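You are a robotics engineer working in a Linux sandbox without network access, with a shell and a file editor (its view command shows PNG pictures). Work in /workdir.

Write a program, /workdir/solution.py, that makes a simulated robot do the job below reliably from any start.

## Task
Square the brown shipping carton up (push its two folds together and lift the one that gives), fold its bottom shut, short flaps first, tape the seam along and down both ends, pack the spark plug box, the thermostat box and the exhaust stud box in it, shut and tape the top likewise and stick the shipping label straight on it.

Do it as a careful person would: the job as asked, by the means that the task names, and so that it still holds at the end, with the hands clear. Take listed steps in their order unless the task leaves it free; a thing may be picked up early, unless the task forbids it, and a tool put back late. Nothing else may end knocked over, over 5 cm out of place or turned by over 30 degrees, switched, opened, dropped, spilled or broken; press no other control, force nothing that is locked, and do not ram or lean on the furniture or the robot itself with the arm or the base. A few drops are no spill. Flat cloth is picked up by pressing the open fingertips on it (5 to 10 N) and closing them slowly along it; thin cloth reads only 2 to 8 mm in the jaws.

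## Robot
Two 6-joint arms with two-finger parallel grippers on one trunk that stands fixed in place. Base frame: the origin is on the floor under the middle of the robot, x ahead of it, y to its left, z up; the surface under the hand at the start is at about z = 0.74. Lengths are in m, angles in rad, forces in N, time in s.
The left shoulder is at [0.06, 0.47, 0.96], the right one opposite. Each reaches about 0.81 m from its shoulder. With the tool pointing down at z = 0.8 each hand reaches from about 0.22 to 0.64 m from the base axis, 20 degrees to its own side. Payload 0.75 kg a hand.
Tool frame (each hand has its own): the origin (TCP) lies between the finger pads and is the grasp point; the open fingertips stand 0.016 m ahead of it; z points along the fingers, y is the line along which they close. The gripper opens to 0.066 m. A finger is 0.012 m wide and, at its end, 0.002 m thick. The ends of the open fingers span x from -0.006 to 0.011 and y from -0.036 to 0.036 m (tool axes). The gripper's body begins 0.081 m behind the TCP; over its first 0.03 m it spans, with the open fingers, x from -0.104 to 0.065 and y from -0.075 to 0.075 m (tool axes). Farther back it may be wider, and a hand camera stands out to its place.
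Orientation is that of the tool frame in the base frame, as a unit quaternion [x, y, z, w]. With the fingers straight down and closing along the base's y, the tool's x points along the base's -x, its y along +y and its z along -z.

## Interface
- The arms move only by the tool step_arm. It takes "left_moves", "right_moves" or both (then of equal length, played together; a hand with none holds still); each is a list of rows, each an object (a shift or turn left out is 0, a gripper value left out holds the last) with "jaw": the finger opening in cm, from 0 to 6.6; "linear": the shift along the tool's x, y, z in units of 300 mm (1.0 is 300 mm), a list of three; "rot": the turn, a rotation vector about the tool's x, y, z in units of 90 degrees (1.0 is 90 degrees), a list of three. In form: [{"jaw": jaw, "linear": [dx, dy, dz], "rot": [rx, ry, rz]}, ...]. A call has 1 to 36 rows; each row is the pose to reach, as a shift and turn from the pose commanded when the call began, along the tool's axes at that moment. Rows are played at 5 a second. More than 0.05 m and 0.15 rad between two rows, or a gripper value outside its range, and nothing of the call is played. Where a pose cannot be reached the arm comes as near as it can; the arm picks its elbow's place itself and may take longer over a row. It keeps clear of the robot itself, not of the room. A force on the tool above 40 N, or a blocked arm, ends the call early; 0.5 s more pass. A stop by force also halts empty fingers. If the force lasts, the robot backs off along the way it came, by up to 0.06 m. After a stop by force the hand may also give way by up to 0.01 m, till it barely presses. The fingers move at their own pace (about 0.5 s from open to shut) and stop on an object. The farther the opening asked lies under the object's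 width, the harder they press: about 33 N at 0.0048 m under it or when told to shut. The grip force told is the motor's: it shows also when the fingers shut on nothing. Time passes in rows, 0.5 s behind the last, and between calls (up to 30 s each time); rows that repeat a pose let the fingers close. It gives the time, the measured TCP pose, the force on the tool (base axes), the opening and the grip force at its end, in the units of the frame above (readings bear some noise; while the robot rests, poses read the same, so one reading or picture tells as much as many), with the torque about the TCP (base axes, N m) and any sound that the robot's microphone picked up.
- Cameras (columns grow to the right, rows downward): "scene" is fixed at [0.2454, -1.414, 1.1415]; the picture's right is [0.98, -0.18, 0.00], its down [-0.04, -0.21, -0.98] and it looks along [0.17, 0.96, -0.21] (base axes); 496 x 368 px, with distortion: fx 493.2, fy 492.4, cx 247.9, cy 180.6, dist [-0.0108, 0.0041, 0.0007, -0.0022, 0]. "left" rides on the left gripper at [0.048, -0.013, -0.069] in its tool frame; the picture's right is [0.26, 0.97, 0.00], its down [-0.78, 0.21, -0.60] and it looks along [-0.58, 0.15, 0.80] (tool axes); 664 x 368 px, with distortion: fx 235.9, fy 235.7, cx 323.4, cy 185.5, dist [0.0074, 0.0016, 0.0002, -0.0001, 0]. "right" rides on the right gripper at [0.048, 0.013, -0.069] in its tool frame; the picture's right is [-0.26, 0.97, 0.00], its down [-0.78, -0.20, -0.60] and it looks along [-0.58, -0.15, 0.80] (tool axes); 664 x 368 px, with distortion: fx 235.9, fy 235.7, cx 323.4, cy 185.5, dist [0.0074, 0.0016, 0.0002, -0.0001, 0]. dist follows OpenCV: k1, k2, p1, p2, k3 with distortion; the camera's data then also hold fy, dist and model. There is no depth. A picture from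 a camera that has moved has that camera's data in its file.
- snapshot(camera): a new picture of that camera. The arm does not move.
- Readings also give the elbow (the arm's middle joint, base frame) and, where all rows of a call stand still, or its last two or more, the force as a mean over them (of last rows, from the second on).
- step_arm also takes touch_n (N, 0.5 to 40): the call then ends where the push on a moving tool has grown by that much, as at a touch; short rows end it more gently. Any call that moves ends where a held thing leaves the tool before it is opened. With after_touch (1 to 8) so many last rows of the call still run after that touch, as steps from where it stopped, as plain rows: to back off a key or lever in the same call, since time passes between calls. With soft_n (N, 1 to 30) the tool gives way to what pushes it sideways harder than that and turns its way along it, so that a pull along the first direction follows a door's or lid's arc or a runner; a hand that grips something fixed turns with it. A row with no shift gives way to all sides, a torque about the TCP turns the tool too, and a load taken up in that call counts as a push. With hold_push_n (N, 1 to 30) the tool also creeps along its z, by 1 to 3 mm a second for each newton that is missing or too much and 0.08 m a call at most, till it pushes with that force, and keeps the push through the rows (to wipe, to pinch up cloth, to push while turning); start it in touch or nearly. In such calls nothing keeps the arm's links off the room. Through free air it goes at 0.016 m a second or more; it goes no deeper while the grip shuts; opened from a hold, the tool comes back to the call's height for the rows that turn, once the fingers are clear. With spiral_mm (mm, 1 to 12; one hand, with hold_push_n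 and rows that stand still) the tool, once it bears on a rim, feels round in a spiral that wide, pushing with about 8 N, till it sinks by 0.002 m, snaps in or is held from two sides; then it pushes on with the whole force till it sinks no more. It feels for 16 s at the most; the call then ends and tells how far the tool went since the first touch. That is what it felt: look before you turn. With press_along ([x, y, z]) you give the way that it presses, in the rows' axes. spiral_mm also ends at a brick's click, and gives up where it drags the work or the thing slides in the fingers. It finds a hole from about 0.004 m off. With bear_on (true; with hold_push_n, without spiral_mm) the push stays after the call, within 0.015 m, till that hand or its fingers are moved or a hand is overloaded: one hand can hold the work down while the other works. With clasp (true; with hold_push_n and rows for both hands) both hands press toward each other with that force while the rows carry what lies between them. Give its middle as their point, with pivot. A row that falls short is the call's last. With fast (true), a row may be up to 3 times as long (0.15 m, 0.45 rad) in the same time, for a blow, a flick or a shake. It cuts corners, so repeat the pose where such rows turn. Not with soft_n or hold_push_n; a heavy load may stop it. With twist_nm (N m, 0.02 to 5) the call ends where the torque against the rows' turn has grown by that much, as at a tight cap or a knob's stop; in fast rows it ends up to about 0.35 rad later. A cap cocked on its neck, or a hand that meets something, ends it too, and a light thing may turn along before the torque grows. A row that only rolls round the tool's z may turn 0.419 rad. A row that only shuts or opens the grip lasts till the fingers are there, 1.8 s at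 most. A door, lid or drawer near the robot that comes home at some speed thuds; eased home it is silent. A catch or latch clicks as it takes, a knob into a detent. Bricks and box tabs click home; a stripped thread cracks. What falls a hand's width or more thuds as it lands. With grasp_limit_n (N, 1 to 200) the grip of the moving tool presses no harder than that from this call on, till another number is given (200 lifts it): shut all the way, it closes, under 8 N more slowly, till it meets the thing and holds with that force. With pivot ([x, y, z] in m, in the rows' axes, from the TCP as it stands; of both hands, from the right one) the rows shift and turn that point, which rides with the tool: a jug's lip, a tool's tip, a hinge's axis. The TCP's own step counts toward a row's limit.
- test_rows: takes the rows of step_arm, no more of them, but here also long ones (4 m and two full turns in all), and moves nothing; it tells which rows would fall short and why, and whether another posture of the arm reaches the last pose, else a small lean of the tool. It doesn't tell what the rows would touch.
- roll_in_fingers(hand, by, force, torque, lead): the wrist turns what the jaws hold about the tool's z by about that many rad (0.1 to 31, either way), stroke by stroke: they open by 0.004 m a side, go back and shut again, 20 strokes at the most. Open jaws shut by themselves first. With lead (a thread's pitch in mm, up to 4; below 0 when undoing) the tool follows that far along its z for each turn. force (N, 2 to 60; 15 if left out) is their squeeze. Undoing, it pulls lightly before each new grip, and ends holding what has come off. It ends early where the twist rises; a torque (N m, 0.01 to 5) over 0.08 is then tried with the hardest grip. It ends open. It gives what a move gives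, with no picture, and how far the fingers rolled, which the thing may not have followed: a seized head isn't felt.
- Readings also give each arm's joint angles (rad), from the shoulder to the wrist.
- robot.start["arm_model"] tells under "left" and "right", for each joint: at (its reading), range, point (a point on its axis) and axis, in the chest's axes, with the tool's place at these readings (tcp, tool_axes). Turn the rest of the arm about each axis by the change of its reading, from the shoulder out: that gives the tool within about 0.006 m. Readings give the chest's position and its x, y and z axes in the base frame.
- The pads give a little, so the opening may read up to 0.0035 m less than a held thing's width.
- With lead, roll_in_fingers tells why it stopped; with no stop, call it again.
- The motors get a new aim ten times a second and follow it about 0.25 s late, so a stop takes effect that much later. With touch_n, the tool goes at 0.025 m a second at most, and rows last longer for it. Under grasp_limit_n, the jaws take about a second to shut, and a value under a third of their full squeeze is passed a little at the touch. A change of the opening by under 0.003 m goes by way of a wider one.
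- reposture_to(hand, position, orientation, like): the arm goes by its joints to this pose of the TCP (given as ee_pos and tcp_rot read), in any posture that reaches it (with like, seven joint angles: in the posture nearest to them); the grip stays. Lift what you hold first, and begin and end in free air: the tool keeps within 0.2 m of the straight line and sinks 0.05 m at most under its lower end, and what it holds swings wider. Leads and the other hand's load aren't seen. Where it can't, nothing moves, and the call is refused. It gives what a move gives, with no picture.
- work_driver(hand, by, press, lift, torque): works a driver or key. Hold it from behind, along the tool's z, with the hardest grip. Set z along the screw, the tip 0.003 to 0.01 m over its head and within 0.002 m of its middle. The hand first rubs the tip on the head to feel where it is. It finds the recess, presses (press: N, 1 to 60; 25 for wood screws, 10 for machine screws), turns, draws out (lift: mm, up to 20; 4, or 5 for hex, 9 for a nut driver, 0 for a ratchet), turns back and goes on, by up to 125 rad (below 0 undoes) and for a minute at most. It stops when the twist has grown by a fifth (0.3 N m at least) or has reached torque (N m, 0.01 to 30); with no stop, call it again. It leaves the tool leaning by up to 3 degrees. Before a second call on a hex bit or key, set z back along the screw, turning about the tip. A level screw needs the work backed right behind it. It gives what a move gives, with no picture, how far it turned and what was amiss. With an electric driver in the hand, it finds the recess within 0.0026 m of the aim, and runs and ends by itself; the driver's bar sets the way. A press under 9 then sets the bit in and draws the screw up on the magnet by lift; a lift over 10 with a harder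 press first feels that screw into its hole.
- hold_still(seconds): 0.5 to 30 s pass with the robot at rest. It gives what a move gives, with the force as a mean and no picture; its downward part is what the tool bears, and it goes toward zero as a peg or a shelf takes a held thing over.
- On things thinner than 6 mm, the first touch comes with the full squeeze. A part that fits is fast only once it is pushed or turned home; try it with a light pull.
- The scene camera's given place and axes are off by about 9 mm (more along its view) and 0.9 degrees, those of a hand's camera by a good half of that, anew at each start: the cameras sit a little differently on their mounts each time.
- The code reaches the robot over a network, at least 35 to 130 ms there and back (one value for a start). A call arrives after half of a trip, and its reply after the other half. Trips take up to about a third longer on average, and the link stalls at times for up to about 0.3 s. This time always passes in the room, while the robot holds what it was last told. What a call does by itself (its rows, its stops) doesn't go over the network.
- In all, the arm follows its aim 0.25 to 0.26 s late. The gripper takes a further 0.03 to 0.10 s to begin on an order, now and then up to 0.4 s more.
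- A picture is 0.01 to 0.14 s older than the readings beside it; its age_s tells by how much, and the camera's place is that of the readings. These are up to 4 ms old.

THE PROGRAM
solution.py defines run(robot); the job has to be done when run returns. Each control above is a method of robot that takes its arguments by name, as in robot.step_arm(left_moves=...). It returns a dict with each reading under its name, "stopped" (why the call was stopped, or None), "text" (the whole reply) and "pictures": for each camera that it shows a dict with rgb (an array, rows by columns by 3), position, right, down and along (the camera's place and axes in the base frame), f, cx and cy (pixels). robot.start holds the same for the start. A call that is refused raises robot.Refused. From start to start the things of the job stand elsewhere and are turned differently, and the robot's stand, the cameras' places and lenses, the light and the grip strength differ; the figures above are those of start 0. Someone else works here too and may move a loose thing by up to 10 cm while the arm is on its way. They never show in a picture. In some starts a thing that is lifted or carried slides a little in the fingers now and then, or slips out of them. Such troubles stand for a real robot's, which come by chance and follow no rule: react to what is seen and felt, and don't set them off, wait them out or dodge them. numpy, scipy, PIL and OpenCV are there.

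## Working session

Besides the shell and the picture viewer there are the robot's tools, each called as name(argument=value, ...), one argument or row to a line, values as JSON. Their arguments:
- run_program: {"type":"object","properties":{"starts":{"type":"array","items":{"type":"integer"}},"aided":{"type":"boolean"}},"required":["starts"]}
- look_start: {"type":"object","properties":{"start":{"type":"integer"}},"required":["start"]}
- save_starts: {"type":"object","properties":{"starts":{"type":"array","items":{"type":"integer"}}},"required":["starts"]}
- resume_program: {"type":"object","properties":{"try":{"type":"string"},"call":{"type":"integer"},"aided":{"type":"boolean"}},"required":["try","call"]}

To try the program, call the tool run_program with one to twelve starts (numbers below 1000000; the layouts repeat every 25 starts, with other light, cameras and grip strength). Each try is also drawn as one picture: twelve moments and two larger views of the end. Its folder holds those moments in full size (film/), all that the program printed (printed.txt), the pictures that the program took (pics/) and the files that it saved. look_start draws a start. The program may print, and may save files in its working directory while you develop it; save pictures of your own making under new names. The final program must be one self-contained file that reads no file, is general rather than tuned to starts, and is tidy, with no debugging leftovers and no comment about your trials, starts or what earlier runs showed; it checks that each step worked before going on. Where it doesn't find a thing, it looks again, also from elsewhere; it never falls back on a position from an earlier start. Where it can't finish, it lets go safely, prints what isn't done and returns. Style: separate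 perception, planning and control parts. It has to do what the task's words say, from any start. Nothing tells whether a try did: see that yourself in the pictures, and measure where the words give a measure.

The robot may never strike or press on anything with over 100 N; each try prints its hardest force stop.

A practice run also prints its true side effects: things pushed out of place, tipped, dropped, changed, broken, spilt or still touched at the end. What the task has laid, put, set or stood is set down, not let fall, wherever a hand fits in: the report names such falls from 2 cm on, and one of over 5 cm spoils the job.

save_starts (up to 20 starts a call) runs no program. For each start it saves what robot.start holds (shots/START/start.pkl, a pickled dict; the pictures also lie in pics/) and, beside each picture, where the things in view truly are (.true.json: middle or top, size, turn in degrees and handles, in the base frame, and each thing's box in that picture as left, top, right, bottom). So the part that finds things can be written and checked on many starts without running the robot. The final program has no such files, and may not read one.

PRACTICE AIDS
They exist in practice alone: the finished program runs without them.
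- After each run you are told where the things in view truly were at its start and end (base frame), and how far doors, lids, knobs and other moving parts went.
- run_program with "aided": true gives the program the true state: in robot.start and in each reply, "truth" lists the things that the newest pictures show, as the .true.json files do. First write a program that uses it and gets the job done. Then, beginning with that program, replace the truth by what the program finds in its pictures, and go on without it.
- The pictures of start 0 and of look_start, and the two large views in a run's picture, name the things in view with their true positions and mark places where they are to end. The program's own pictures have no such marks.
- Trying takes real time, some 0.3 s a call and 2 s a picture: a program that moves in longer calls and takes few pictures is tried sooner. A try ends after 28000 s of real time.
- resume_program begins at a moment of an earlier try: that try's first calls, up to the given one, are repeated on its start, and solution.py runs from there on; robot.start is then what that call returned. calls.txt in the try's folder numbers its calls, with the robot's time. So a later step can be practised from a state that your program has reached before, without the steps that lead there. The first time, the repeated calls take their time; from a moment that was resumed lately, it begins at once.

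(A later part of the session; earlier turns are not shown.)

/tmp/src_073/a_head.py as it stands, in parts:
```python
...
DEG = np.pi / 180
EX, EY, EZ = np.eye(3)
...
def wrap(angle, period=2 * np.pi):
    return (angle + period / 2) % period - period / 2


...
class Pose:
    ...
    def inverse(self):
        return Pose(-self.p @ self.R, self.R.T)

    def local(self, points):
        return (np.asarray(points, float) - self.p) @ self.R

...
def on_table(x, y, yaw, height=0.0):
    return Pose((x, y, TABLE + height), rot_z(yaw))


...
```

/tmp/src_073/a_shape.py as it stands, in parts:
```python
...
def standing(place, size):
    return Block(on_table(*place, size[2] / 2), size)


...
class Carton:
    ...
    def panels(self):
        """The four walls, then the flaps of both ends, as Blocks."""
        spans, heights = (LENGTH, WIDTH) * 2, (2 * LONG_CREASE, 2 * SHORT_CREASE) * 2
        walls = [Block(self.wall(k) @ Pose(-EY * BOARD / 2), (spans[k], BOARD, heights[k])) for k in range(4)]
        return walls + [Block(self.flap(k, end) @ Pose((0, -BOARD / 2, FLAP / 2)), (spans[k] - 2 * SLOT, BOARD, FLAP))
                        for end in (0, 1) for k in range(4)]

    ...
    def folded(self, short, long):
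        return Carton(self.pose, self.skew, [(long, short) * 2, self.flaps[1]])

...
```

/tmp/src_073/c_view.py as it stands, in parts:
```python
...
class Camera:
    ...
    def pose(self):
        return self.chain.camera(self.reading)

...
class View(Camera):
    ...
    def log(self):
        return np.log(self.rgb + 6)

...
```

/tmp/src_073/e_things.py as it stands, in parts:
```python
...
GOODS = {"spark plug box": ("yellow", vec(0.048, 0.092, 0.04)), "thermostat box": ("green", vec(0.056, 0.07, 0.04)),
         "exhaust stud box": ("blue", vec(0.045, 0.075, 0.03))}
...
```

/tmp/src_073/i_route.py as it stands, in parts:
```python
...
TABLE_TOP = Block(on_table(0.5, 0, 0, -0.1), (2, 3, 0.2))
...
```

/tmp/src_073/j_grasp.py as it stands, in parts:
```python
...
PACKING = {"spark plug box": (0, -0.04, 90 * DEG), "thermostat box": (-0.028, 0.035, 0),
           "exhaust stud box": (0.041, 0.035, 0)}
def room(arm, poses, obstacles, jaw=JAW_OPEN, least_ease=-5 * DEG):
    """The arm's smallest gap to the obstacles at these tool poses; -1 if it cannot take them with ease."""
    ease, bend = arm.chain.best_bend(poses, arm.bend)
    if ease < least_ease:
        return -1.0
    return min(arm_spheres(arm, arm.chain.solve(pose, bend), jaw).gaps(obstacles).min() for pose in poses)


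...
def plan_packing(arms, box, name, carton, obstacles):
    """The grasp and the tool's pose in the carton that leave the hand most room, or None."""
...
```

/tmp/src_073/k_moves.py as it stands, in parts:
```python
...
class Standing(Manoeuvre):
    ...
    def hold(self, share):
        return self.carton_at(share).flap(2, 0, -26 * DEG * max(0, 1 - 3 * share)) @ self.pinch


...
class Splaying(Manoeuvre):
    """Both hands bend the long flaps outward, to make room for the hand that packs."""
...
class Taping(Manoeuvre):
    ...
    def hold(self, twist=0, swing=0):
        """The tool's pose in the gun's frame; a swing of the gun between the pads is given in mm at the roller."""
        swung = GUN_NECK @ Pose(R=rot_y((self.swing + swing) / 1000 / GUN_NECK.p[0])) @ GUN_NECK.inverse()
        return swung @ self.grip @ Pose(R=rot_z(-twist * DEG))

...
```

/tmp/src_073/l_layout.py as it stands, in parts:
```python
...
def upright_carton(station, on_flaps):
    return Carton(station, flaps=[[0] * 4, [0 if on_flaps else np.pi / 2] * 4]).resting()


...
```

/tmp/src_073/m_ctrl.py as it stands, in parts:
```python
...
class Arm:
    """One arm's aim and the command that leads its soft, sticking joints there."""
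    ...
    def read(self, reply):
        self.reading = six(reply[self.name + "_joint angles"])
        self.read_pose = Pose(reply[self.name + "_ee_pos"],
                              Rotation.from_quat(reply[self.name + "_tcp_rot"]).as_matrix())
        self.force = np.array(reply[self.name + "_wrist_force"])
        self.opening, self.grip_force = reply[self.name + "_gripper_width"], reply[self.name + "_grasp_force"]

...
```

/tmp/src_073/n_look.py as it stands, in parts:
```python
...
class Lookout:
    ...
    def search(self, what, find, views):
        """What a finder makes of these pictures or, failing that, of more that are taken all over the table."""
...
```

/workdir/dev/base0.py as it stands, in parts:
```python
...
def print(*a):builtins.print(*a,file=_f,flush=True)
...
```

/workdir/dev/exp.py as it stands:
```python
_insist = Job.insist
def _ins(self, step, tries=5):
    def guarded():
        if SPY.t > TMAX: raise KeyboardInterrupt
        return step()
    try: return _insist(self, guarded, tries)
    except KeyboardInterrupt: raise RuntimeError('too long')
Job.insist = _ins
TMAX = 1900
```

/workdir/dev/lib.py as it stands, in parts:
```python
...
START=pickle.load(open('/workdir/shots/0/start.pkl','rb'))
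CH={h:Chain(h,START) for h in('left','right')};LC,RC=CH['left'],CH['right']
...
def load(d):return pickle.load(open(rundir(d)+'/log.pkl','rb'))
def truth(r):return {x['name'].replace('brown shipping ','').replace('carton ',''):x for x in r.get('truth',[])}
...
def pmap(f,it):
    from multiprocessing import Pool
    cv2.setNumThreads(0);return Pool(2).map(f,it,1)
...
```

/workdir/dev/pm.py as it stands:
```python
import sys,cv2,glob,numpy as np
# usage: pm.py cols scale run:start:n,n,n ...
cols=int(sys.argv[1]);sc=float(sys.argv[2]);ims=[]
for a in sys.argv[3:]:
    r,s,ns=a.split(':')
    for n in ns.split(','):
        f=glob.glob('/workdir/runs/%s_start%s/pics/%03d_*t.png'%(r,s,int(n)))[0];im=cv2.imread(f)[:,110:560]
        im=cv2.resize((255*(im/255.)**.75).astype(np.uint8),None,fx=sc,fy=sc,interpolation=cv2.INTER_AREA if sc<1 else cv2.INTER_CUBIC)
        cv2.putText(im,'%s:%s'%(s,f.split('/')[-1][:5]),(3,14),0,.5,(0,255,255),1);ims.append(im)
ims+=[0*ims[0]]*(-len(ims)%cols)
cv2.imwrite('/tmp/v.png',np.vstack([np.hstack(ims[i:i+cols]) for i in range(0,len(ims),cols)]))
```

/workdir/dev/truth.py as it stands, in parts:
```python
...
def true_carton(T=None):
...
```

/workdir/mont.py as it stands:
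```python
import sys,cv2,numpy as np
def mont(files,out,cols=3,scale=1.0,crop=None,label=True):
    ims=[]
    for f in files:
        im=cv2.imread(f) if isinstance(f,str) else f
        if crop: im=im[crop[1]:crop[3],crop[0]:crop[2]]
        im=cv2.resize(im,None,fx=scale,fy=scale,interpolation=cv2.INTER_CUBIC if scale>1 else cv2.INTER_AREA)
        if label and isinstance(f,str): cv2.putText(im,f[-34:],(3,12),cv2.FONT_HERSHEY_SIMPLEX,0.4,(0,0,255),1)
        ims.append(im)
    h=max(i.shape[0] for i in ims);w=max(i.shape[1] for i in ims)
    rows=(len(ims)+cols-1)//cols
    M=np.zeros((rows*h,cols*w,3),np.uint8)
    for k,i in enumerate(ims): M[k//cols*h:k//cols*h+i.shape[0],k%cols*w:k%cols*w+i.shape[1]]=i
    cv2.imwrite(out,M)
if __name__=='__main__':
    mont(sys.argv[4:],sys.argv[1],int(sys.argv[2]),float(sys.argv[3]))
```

View /tmp/v.png

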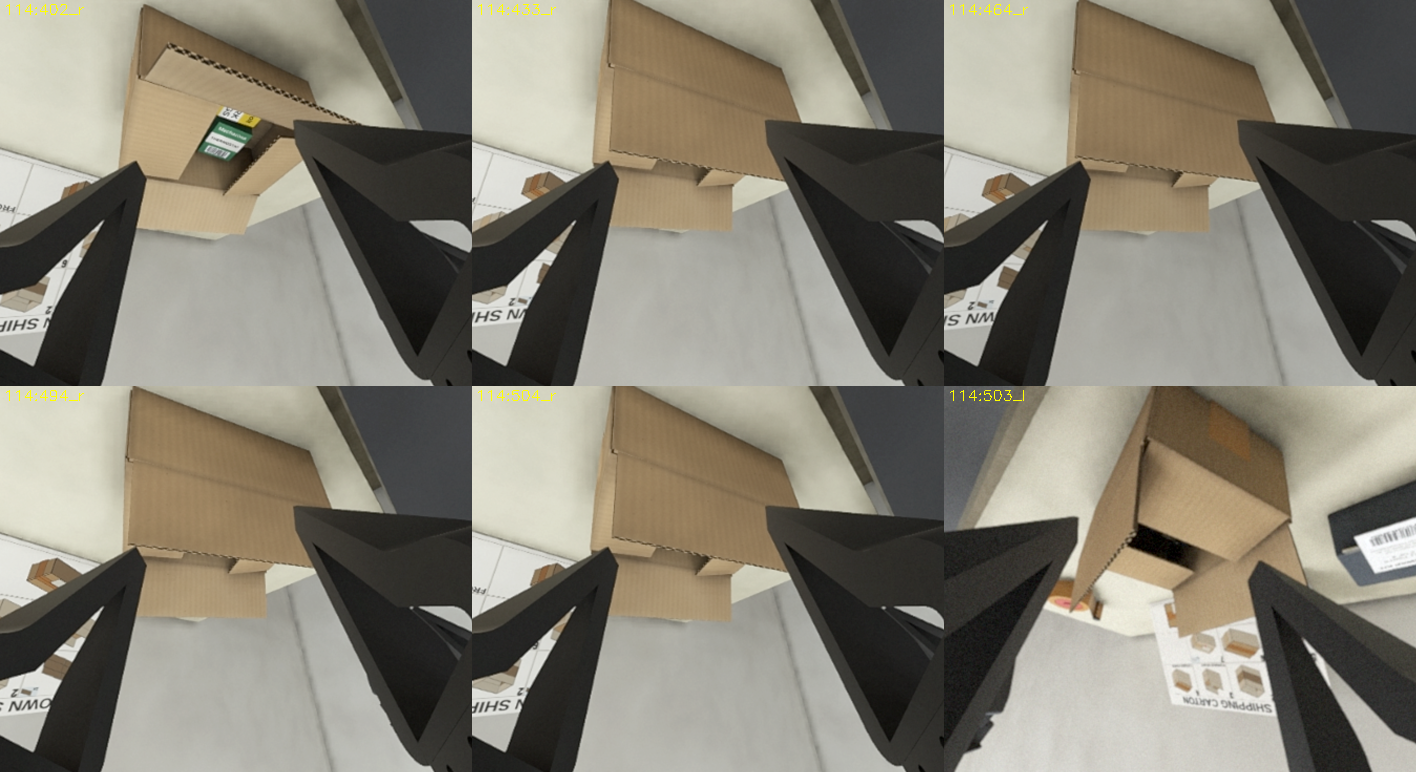

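```bash
cd /workdir; grep -n "^def " dev/truth.py; cat > /tmp/c19.py <<'E'
exec(open('/workdir/dev/lib.py').read())
def job(d):
    t=open(d+'/out.txt').read();m=re.search(r'\[(\d+) \d+s\] DONE pack the thermo',t)
    sw=re.findall(r'swing 158 .* fl (\S+)',t[m.end():])[0]
    L=pickle.load(open(d+'/log.pkl','rb'));T={}
    for e in L:
        if e['n']>int(m[1])+3:break
        T={**T,**{k:dict(x,n=e['n']) for k,x in truth(e['r']).items()}}
    C=true_carton(T);s=''
    for n in GOODS:
        p=C.pose.local(T[n]['centre'])*1e3;s+=' %s %4d %4d %3d'%(n[:5],p[0],p[1],wrap(T[n]['yaw']*DEG-C.pose.yaw,np.pi/2)/DEG)
    return d[-11:-8]+' '+d[-2:]+s+'  '+sw
print(*pmap(job,sorted(glob.glob('/workdir/runs/07[12]_start*'))),sep='\n')
A=[Arm(h,START) for h in CH]
for st in((.36,0,-75),(.39,0,-67),(.36,.02,-79)):
  C=upright_carton(on_table(st[0],st[1],st[2]*DEG),False).folded(0,Splaying.REST)
  for n,xs in(('exhaust stud box',(.041,.047,.052,.058)),('thermostat box',(-.028,-.018,-.012))):
    o=[]
    for x in xs:
        PACKING[n]=(x,.035,0);b=standing((.35,.3,0),GOODS[n][1]);r=plan_packing(A[:1],b,n,C,[TABLE_TOP])
        if not r:o.append(None);continue
        g,P=r;B=C.pose.inverse()@P@g.hold.inverse()
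        o.append('%.3f lean %d tilt %d gap %.3f'%(x,round(np.arcsin(B.R[0,2])/DEG),g.tilt/DEG,room(g.arm,[P+.1*EZ,P+.05*EZ,P],C.panels(),b.size[0]+.008)))
    print(st,n[:5],o)
E
python3 /tmp/c19.py
```

```text
2:def true_carton(T=None):
17:def upright(K):
20:def true_box(name,T=None):
071 43 spark    2   37  -2 therm  -24  -34   0 exhau   38  -30   1  -51,151,-52,151
071 45 spark   -2   33   0 therm  -25  -32   0 exhau   39  -30   0  -53,151,-52,146
071 46 spark   -3   35  -2 therm  -23  -29  -1 exhau   41  -24  -7  -53,144,-51,151
071 47 spark    0   32   1 therm  -22  -33   0 exhau   37  -33   0  -53,149,-52,151
071 48 spark    0   34  -1 therm  -23  -32   0 exhau   40  -31   0  -53,151,-52,151
071 49 spark    0   35   0 therm  -22  -27   0 exhau   41  -27   0  -53,151,-51,149
071 52 spark   -1   32   2 therm  -24  -31   0 exhau   40  -33   1  -53,151,-52,150
071 54 spark    0   37   0 therm  -26  -33   0 exhau   50  -27  -2  -52,144,-52,150
071 57 spark    0   35   0 therm  -22  -32   0 exhau   42  -30  -2  -52,144,-52,151
071 62 spark    2   36   0 therm  -23  -30   0 exhau   42  -29   0  -51,151,-51,150
071 63 spark   -3   37   0 therm  -21  -33   0 exhau   39  -24   0  -53,151,-52,150
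071 65 spark    0   36   1 therm  -23  -32   0 exhau   41  -28   0  -52,150,-52,151
072 68 spark   -6   37  -1 therm  -30  -33   0 exhau   31  -31   0  -52,150,-52,132
072 73 spark    0   38   0 therm  -24  -36   0 exhau   38  -33   0  -52,151,-53,150
072 74 spark    0   38   0 therm  -22  -31  -2 exhau   40  -37   0  -53,152,-51,150
072 75 spark    3   36   1 therm  -22  -31   0 exhau   41  -36   0  -51,150,-51,149
072 76 spark    0   38   2 therm  -22  -32   1 exhau   43  -35   0  -53,144,-51,151
072 78 spark   -2   36   0 therm  -24  -34   0 exhau   37  -29   0  -53,150,-52,150
072 80 spark   -1   37   0 therm  -25  -33   0 exhau   39  -34  -1  -54,151,-53,151
072 81 spark   -1   36   1 therm  -24  -37   0 exhau   39  -32  -1  -52,150,-51,151
072 83 spark    0   35   0 therm  -23  -36   0 exhau   37  -35   2  -52,149,-52,150
072 85 spark   -1   37  -1 therm  -22  -36   0 exhau   38  -30   0  -53,151,-52,152
072 88 spark    0   37   0 therm  -23  -27   0 exhau   39  -32   3  -52,151,-52,150
072 89 spark    0   35   1 therm  -23  -36   2 exhau   37  -36   0  -55,150,-53,151
(0.36, 0, -75) exhau ['0.041 lean -15 tilt 20 gap 0.017', '0.047 lean -15 tilt 20 gap 0.015', '0.052 lean -20 tilt 20 gap 0.016', '0.058 lean -20 tilt 20 gap 0.014']
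(0.36, 0, -75) therm ['-0.028 lean 5 tilt 10 gap 0.014', '-0.018 lean 0 tilt 10 gap 0.013', '-0.012 lean 0 tilt 10 gap 0.018']
(0.39, 0, -67) exhau ['0.041 lean -15 tilt 20 gap 0.017', '0.047 lean -15 tilt 20 gap 0.015', '0.052 lean -20 tilt 20 gap 0.016', '0.058 lean -20 tilt 20 gap 0.014']
(0.39, 0, -67) therm ['-0.028 lean 5 tilt 20 gap 0.013', '-0.018 lean 0 tilt 10 gap 0.013', '-0.012 lean 0 tilt 20 gap 0.018']
(0.36, 0.02, -79) exhau ['0.041 lean -15 tilt 20 gap 0.017', '0.047 lean -15 tilt 20 gap 0.015', '0.052 lean -20 tilt 20 gap 0.016', '0.058 lean -20 tilt 20 gap 0.014']
(0.36, 0.02, -79) therm ['-0.028 lean 5 tilt 10 gap 0.014', '-0.018 lean 0 tilt 10 gap 0.013', '-0.012 lean 0 tilt 10 gap 0.018']
```

```bash
cd /workdir; grep -l "missed the flap" runs/0[5-7]*/out.txt | tr '\n' ' '; grep -h pinched runs/07[12]*/out.txt | awk '{printf "%s %s, ",$4,$5}'; echo; for s in 99 109 106; do echo "== $s"; ls runs/073_start$s/pics | grep png | sed 's/_left.png/l/; s/_right.png/r/' | tail -n +20 | tr '\n' ' '; echo; done
```

```text
left 0.0034, right 0.0036, right 0.0036, left 0.0048, right 0.0032, left 0.0037, left 0.0032, right 0.0031, left 0.0029, left 0.0032, left 0.0048, right 0.0035, left 0.0031, left 0.0028, left 0.0035, left 0.0035, right 0.0032, left 0.0034, left 0.0034, left 0.0029, left 0.0034, left 0.0038, left 0.0027, left 0.0032, 
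== 99
040l 041r 044l 047l 065l 067l 083l 084r 087r 100l 101r 103l 115l 116r 118l 148l 149r 152l 161l 162r 165l 176l 177r 179l 194l 195r 197l 207l 208r 210l 219l 220r 222r 226r 238l 241l 247l 256l 259l 261l 263l 292r 294l 295r 298l 299r 301r 305r 318l 322l 327l 336l 339l 341l 343l 372r 374l 375r 377l 378r 380l 392l 393r 396l 404l 405r 407l 410l 415l 426l 428l 431l 436l 446l 448l 452l 460l 470l 472l 487l 488r 490l 501l 502r 505l 515l 516r 518r 520r 532l 535l 541l 547l 550l 552l 554l 582r 584l 585r 587l 588r 590l 602r 603r 619r 
== 109
040l 041r 044l 049l 065l 067l 085l 087l 106l 107r 109r 122l 123r 125l 156l 157r 159l 167l 168r 171l 172r 175l 182l 183r 186l 187r 190r 201l 202r 205l 219l 220r 222l 232l 233r 236l 246l 247r 249r 254r 266l 270l 277l 283l 287l 289l 291l 320r 322l 323r 325l 326r 329l 340l 341r 345l 355l 356r 358l 361l 366l 377l 379l 382l 387l 400l 402l 405l 411l 421l 423l 438l 439r 441l 450l 451r 454l 468l 469r 471l 483l 484r 488l 500l 501r 503r 505r 519l 522l 528l 534l 538l 540l 542l 570r 572l 573r 575l 576r 578l 593r 594r 616r 
== 106
046l 047r 050l 055l 072l 075l 092l 096l 1000r 1002l 1003r 1005l 1006r 1010l 1020l 1021r 1023l 1035l 1037l 1039l 1041l 1046l 1062l 111l 112r 115r 125l 126r 129r 140l 141r 143l 174l 175r 177l 189l 190r 192l 208l 209r 211l 220l 221r 223l 232l 233r 235r 237r 250l 254l 260l 267l 270l 272l 274l 301r 303l 304r 306l 307r 309r 311r 325l 330l 336l 343l 346l 348l 350l 387r 389l 390r 393l 394r 398l 399r 401l 402r 404r 406r 418l 423l 430l 436l 439l 441l 444l 471r 473l 474r 476l 477r 480r 482r 495l 500l 505l 512l 515l 517l 519l 547r 549l 550r 552l 553r 558l 559r 561l 562r 564r 566r 579l 582l 588l 596l 599l 601l 603l 628r 630l 631r 633l 634r 636l 647l 648r 651l 660l 661r 663l 665l 670l 681l 683l 686l 692l 700l 702l 706l 713l 723l 726l 741l 742r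 744l 755l 756r 760l 773l 774r 776r 778r 791l 795l 801l 810l 814l 816l 818l 844r 846l 847r 849l 850r 852r 854r 866l 869l 877l 886l 889l 891l 894l 919r 921l 922r 924l 925r 930l 931r 933l 934r 936r 938r 949l 951l 957l 964l 967l 969l 971l 
```

```bash
cd /workdir; sed -i 's/+=\[0\*ims/+=[0*ims/' dev/pm.py; python3 dev/pm.py 4 0.8 073:109:157,159,167,168,175,183,190,202 073:99:149,152,162,165; cp /tmp/v.png /tmp/v1.png; python3 dev/pm.py 4 0.8 073:106:306,307,393,394,476,477,552,553,633,634,849,850
```

```text
(no output)
```

View /tmp/v1.png

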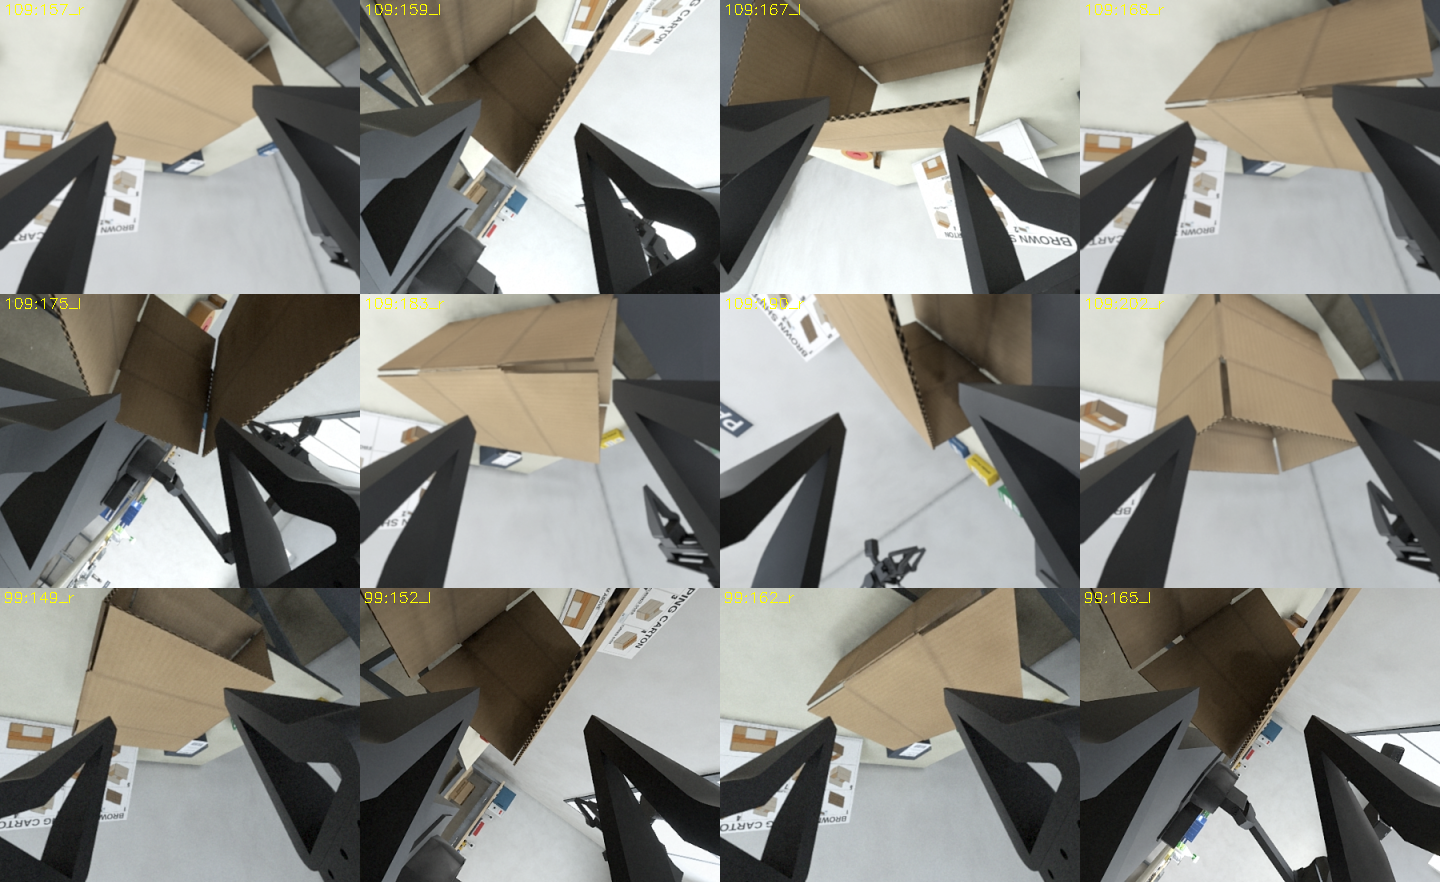

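View /tmp/v.png

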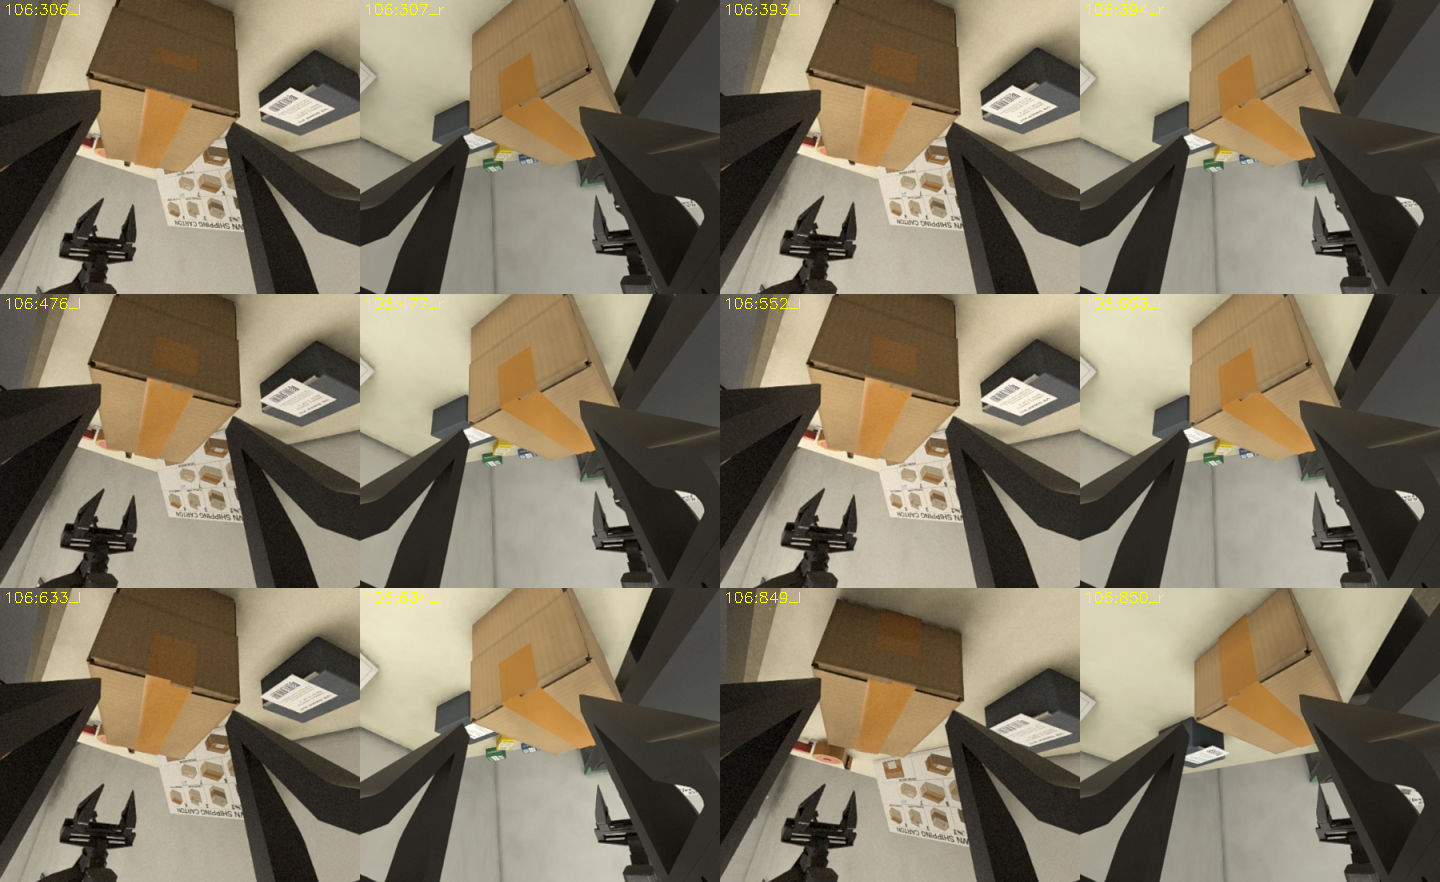

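```bash
cd /workdir; cat dev/fw.py; python3 dev/fw.py 072 | cut -c1-250; awk '/DONE fold the long flaps of the bottom/{f=1} f&&/roller.*\(-104/{g=1} g{print} g&&/TAPE/{exit}' runs/072_start85/out.txt | cut -c1-200 | head -14; grep -n -A12 '"roller"\|.roller.:' dev/exp.py | head -30 | cut -c1-260
```

```text
import re,sys,glob,os,pickle
for d in sorted(sum([glob.glob('/workdir/runs/%s*'%a) for a in sys.argv[1:]],[])):
    if not os.path.exists(d+'/gf.txt'):
        L=pickle.load(open(d+'/log.pkl','rb'));g=[e['state']['right_grasp_force'] for e in L if .021<e['state']['right_gripper_width']<.023]
        open(d+'/gf.txt','w').write('%.1f'%sorted(g)[len(g)//2] if g else '0')
    print('==',os.path.basename(d),open(d+'/gf.txt').read());o=[];a=[]
    for l in open(d+'/out.txt'):
        m=re.match(r'\[(\d+) \d+s\] roll ([-\d,]+) (OLD)? ?K ([-\d,]+) (OLD)? ?true ([-\d,]+) read ([-\d,]+) lean ([-\d,]+) F ([-\d,]+) w([\d.]+) ?(.*)',l)
        if m:
            st=m[2].split(',');h=m[11].replace('rip','r').replace('snap','S').replace(', ','')
            if st[1:3]==['-3','15']:a.append(h or '-')
            if st[2]=='62':o.append('[%s]off%s'%(m[1],m[6]))
            if st[2]=='69':o.append('%s L%s w%s K%s %s'%(m[6].split(',',1)[1],m[8].split(',')[0],m[10][1:],m[4].split(',')[0],h))
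        elif 'out of reach' in l and o and o[-1]!='!': o.append('!')
        elif 'TAPE' in l:
            print('A',*a,'|',' | '.join(o),'=>',l.split('TAPE')[1].strip());o=[];a=[]
== 072_start68 33.0
A rr | [216]off-136,6,-18 | -3,-44 L67 w2.4 K2 r | -9,-63 L65 w2.8 K2 r => [0.063 0.06 ]
A r Srrr | [498]off-128,7,-3 | 13,-1 L76 w1.8 K5 r | 3,-38 L72 w1.8 K6 r | 7,-50 L68 w1.8 K7 r => [0.072 0.072]
== 072_start73 32.0
A rr | [233]off-141,4,-19 | -3,-39 L69 w2.4 K1 r | -2,-56 L68 w2.4 K1 r => [0.063 0.063]
A rr | [455]off-127,0,-18 | -2,-25 L72 w2.0 K4 r | 4,-41 L73 w2.0 K12  | 6,-46 L73 w2.0 K12 r | 11,-43 L69 w2.0 K12 r => [0.072 0.072]
== 072_start74 28.1
A rr | [246]off-130,2,-19 | -7,-44 L69 w3.0 K-2 rr | -7,-48 L66 w3.4 K-2  | -7,-68 L66 w3.8 K-2  => [0.063 0.063]
A SrSrSrr | [467]off-125,-6,-27 | -2,-30 L75 w2.2 K9  | 1,-44 L75 w2.2 K10  | 4,-49 L72 w2.2 K10 r | 2,-58 L70 w2.2 K11 Sr => [0.072 0.072]
== 072_start75 24.0
A rr | [243]off-138,1,-21 | -9,-45 L69 w3.0 K-1 r | -12,-56 L68 w3.7 K-1 r => [0.063 0.063]
A Srr | [467]off-135,4,-19 | -3,-43 L70 w2.4 K5 r | -2,-66 L65 w3.0 K5 rSr => [0.072 0.072]
== 072_start76 33.0
A rr | [281]off-136,3,-20 | -8,-42 L69 w2.7 K1 r | -11,-58 L67 w3.0 K1 r => [0.063 0.063]
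A Srrr | [499]off-132,1,-24 | -1,-37 L69 w2.5 K0 r | 1,-58 L67 w2.7 K0 rSr => [0.072 0.072]
== 072_start78 25.1
A rr | [244]off-135,1,-20 | 3,-29 L74 w1.9 K6 r | 5,-48 L74 w1.9 K10 r | 6,-56 L74 w1.9 K10  => [0.063 0.06 ]
A rr | [476]off-129,0,-20 | -5,-28 L75 w2.0 K9 r | 1,-44 L74 w2.0 K10 r | 8,-42 L70 w2.0 K11  | 5,-53 L69 w2.0 K11 r => [0.072 0.072]
== 072_start80 33.1
A rrr | [222]off-135,5,-24 | 7,-42 L67 w2.3 K-1 r | 8,-64 L67 w2.7 K-1 r => [0.063 0.063]
A Srr | [448]off-127,-8,-25 | -7,-48 L67 w2.9 K-1 rr | -14,-60 L65 w3.3 K-1  => [0.072 0.072]
== 072_start81 33.0
A rrr | [257]off-137,6,-16 | -7,-40 L69 w2.1 K3 r | -8,-59 L69 w2.1 K3 r => [0.063 0.063]
A rrr | [495]off-130,4,-17 | 1,-37 L69 w2.4 K1 r | -1,-58 L67 w2.6 K1 rSr => [0.072 0.072]
== 072_start83 28.0
A rr | [223]off-139,-1,-26 | -10,-45 L69 w2.6 K-1 rr | -15,-62 L68 w2.9 K-1  | [226]off-144,-1,-13 | -11,-52 L66 w3.2 K-1 r | -10,-64 L65 w3.9 K-1  => [0.066 0.066]
A rr | [436]off-136,2,-22 | 0,-43 L69 w2.6 K-1 r | 2,-59 L67 w2.6 K-1 rSr => [0.072 0.072]
== 072_start85 22.0
A rr | [245]off-137,7,-21 | -9,-59 L67 w3.2 K0 Sr | -6,-57 L65 w3.4 K0  | -4,-81 L65 w3.9 K0  => [0.063 -0.003]
A rr | [317]off-133,4,-19 | -12,-60 L66 w3.7 K-1 Sr | -11,-68 L64 w4.2 K-1  => [0.063 -0.003]
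A |  => [0.06 -0 ]
A rr | [398]off-139,4,-31 | -1,-45 L64 w3.4 K-1 r | 0,-80 L64 w4.4 K-1  | [401]off-139,14,-7 | 8,-49 L63 w4.6 K-1 r | 9,-51 L60 w5.3 K-1  => [0.06 0.063]
A rr | [645]off-128,2,-9 | 3,-29 L77 w2.0 K11 r | 9,-42 L71 w2.0 K12  | 8,-51 L70 w2.0 K12 r => [0.072 0.072]
== 072_start88 33.1
A rr | [231]off-133,3,-15 | 0,-29 L72 w1.9 K5 r | 4,-48 L72 w1.9 K9 r | 4,-56 L72 w1.9 K9  => [0.066 0.063]
A SrSrr | [461]off-125,-3,-20 | -3,-29 L73 w2.2 K5 r | 1,-46 L74 w2.2 K11 r | 6,-51 L72 w2.2 K11  => [0.072 0.072]
== 072_start89 33.0
A rr | [232]off-138,4,-22 | -7,-40 L69 w2.5 K1 r | -10,-55 L68 w2.7 K1 r => [0.063 0.063]
A Srrr | [447]off-126,-4,-21 | -8,-28 L74 w2.1 K8 r | -3,-44 L74 w2.1 K13  | 0,-45 L74 w2.1 K13 r | 4,-50 L71 w2.1 K13  => [0.072 0.072]
```

```bash
cd /workdir; for s in 85 75 78; do echo == $s; awk '/DONE fold the long flaps of the bottom/{f=1} f&&/roll -104/{g=1} g{print} g&&/roll -110/{exit}' runs/072_start$s/out.txt | cut -c1-150; done; grep -n -A8 "roller" dev/exp.py | head -16 | cut -c1-330; python3 dev/fw.py 071 | cut -c1-95
```

```text
== 85
[241 467s] roll -104,-4,13,0 K 0,0,-1 true -98,2,9 read -100,13,8 lean 15,0 F 11,-8,0 w21.8 rip, rip
[242 470s] roll -112,14,20,0 K 0,0,-1 true -117,-1,12 read -116,3,12 lean 19,0 F 13,-10,-11 w21.8 
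[243 477s] roll -125,15,46,0 K 0,0,-1 true -132,8,8 read -130,13,10 lean 44,3 F 17,-10,-8 w21.8 
[244 480s] roll -133,5,57,0 K 0,0,-1 true -139,9,-5 read -138,14,-2 lean 55,3 F 20,-11,-7 w21.8 
[245 484s] roll -149,-36,62,11 K 0,0,-1 true -137,7,-21 read -136,13,-19 lean 68,3 F 16,-9,-3 w21.8 
[246 487s] !! heard snap, rip
[246 487s] roll -117,-46,69,11 K 0,0,-1 true -126,-9,-59 read -122,13,-51 lean 67,-1 F -9,3,1 w23.2 snap, rip
[247 488s] roll -111,-54,69,11 K 0,0,-1 true -126,-6,-57 read -123,16,-50 lean 65,-1 F -22,9,-9 w23.4 
[248 489s] roll -111,-62,69,11 K 0,0,-1 true -127,-4,-81 read -124,16,-77 lean 65,0 F 5,-6,0 w23.9 
[249 493s] roll -110,-48,55,11 K 0,0,-1 true -124,-1,-51 read -123,19,-48 lean 51,-1 F -23,10,-7 w23.9 
== 75
[239 433s] roll -104,-4,13,0 K -1,-3,-1 true -104,3,8 read -100,13,9 lean 13,0 F 10,-8,0 w21.8 rip, rip
[240 436s] roll -112,14,20,0 K -1,-3,-1 true -119,-6,12 read -116,3,11 lean 19,-2 F 13,-11,-11 w21.8 
[241 442s] roll -125,15,46,0 K -1,-3,-1 true -134,2,7 read -130,13,8 lean 44,1 F 18,-11,-8 w21.8 
[242 446s] roll -133,5,57,0 K -1,-3,-1 true -142,3,-6 read -138,13,-5 lean 55,1 F 21,-11,-7 w21.8 
[243 450s] roll -148,-33,62,10 K -1,-3,-1 true -138,1,-21 read -137,12,-22 lean 68,2 F 14,-8,-3 w21.8 
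[244 452s] roll -117,-40,69,10 K -1,-3,-1 true -127,-9,-45 read -125,12,-46 lean 69,-1 F -8,1,1 w23.0 rip
[245 454s] roll -111,-50,69,10 K -1,-3,-1 true -126,-12,-56 read -126,14,-63 lean 68,-3 F -10,2,1 w23.7 rip
[246 458s] roll -110,-48,55,10 K -1,-3,-1 true -125,-10,-44 read -126,18,-49 lean 53,-3 F -23,10,-7 w23.7 
== 78
[240 442s] roll -104,-4,13,-2 K -1,-1,-1 true -102,3,8 read -105,11,10 lean 14,0 F 10,-7,1 w22.0 rip, rip
[241 445s] roll -112,14,20,-2 K -1,-1,-1 true -117,-5,10 read -120,3,11 lean 19,-1 F 13,-10,-10 w22.0 
[242 452s] roll -125,15,46,-1 K -1,-1,-1 true -129,3,7 read -132,11,7 lean 46,1 F 17,-10,-9 w22.0 
[243 455s] roll -133,5,57,-1 K -1,-1,-1 true -135,7,-1 read -139,15,-4 lean 57,2 F 21,-11,-6 w21.9 
[244 459s] roll -146,-31,62,8 K -1,-1,-1 true -135,1,-20 read -139,10,-23 lean 69,2 F 22,-12,-5 w21.9 
[245 462s] roll -117,-37,69,8 K 6,1,-1 true -125,3,-29 read -120,10,-31 lean 74,0 F -8,0,1 w21.9 rip
[246 463s] roll -111,-57,69,8 K 10,3,-1 true -125,5,-48 read -116,13,-49 lean 74,-2 F -6,-2,1 w21.9 rip
[247 464s] roll -111,-65,69,8 K 10,3,-1 true -125,6,-56 read -116,14,-57 lean 74,-2 F 10,-14,0 w21.9 
[248 468s] roll -110,-48,55,8 K 10,3,-1 true -124,4,-35 read -117,15,-37 lean 58,-3 F -23,12,-7 w22.2 rip
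== 071_start43 27.9
A rr | [214]off-137,4,-16 | -8,-42 L67 w2.4 K2 r | -7,-67 L65 w3.1 K2  | [217]off-152,4,-24 | -
A rr | [507]off-134,7,-14 | -3,-50 L66 w3.1 K2 r | -3,-67 L64 w3.8 K2 Sr => [0.072 0.072]
== 071_start45 28.0
A r rrr | [252]off-135,4,-17 | -12,-52 L66 w2.4 K-2 Sr | -12,-74 L65 w2.8 K-2  | [255]off-152,-
A rr | [331]off-132,3,-11 | 4,-32 L74 w2.1 K6 r | 7,-50 L74 w2.1 K10 r => [0.063 0.063]
A rr | [569]off-128,0,-17 | -5,-52 L66 w3.1 K-1 r | -12,-69 L64 w3.4 K-1 Sr => [0.072 0.072]
== 071_start46 21.0
A rr | [249]off-133,4,-19 | -6,-67 L65 w4.3 K-2  | -2,-64 L63 w4.6 K-2  | [252]off-154,8,-37 | 
A Srrr | [460]off-127,2,-20 | -8,-61 L66 w4.0 K-1 SrSr | -6,-70 L63 w4.9 K-1  => [0.072 -0.033]
A Srr | [525]off-126,5,-14 | 1,-31 L76 w2.5 K8 r | ! | -3,-40 L75 w2.5 K9  | ! | -6,-42 L75 w2.
== 071_start47 33.0
A rr | [274]off-137,5,-18 | -8,-45 L68 w2.9 K0 r | -9,-60 L67 w3.1 K0  => [0.066 0.063]
A r Srr | [508]off-124,0,-11 | 1,-23 L73 w2.2 K9  | 4,-38 L74 w2.2 K10 r | 7,-48 L73 w2.2 K10 r
== 071_start48 32.1
A rr | [255]off-137,5,-21 | -4,-46 L67 w2.3 K-1 r | -11,-70 L65 w2.8 K-1  | [258]off-149,4,-24 
A rrr | [593]off-135,-2,-21 | -4,-42 L69 w2.1 K0 r | ! | -11,-58 L68 w2.3 K0  | ! | -19,-62 L67
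== 071_start49 24.0
A rr | [230]off-131,4,-14 | -13,-55 L68 w3.1 K0 r | -13,-71 L67 w3.5 K0  => [0.063 0.042]
A rr | [303]off-128,5,-15 | 0,-29 L76 w2.0 K9 r | 5,-47 L75 w2.0 K13 r | 7,-56 L76 w2.0 K13  =>
A Srrrr | [534]off-127,0,-17 | 1,-27 L74 w2.0 K5 r | 5,-42 L75 w2.0 K9  | 14,-44 L74 w2.0 K9 r 
== 071_start52 31.0
A rr | [228]off-133,6,-15 | 3,-31 L72 w1.8 K7 r | 8,-55 L70 w2.0 K10 r | 8,-66 L70 w2.1 K10  =>
A SrSrrrr | [460]off-133,5,-18 | -3,-48 L67 w2.7 K-1 r | -9,-66 L65 w3.1 K-1 Sr => [0.072 0.072
== 071_start54 31.0
A rr | [264]off-132,4,-15 | 2,-26 L73 w1.8 K8 r | 7,-45 L73 w1.8 K12 r | 10,-53 L73 w1.8 K12  =
A rrr | [476]off-137,7,-18 | 9,-43 L68 w2.4 K3 r | 11,-58 L67 w2.7 K3 rSr => [0.072 0.072]
== 071_start57 33.0
A rr | [244]off-133,10,-19 | 6,-57 L65 w3.0 K-1 r | 6,-52 L63 w3.1 K-1  | 5,-76 L64 w3.5 K-1  =
A rr | [454]off-130,2,-14 | -2,-23 L73 w2.1 K4 r | 2,-43 L73 w2.1 K6 r | 6,-49 L72 w2.1 K7 r =>
== 071_start62 33.0
A rr | [255]off-137,3,-19 | 3,-37 L69 w2.0 K2 r | 1,-60 L67 w2.6 K3 r => [0.063 0.063]
A rrr | [469]off-131,2,-16 | 0,-36 L68 w2.3 K2 r | ! | 2,-51 L67 w2.6 K2  | ! | 1,-56 L67 w2.6 
== 071_start63 33.0
A rr | [257]off-138,3,-21 | 1,-44 L68 w2.5 K0 r | 0,-66 L66 w2.8 K0 r => [0.06 0.063]
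A Srr | [493]off-120,0,0 | 4,0 L78 w2.5 K11  | -33,-54 L66 w1.9 K15  | [496]off-154,-31,-4 | -3
A Srr | [580]off-125,-7,-21 | -8,-29 L71 w1.6 K3 r | -3,-44 L73 w1.6 K11 r | 2,-55 L72 w1.6 K11
== 071_start65 29.0
A rrr | [265]off-138,-1,-22 | -14,-46 L66 w2.5 K-1 r | -16,-68 L65 w3.0 K-1  => [0.063 0.042]
A rr | [335]off-137,4,-18 | -6,-51 L67 w2.7 K-2 r | -12,-68 L66 w3.0 K-2  => [0.063 0.063]
A Srr | [546]off-131,2,-12 | 3,-23 L74 w2.2 K7 r | 2,-39 L74 w2.2 K9 r | ! | 4,-45 L74 w2.2 K9 
```

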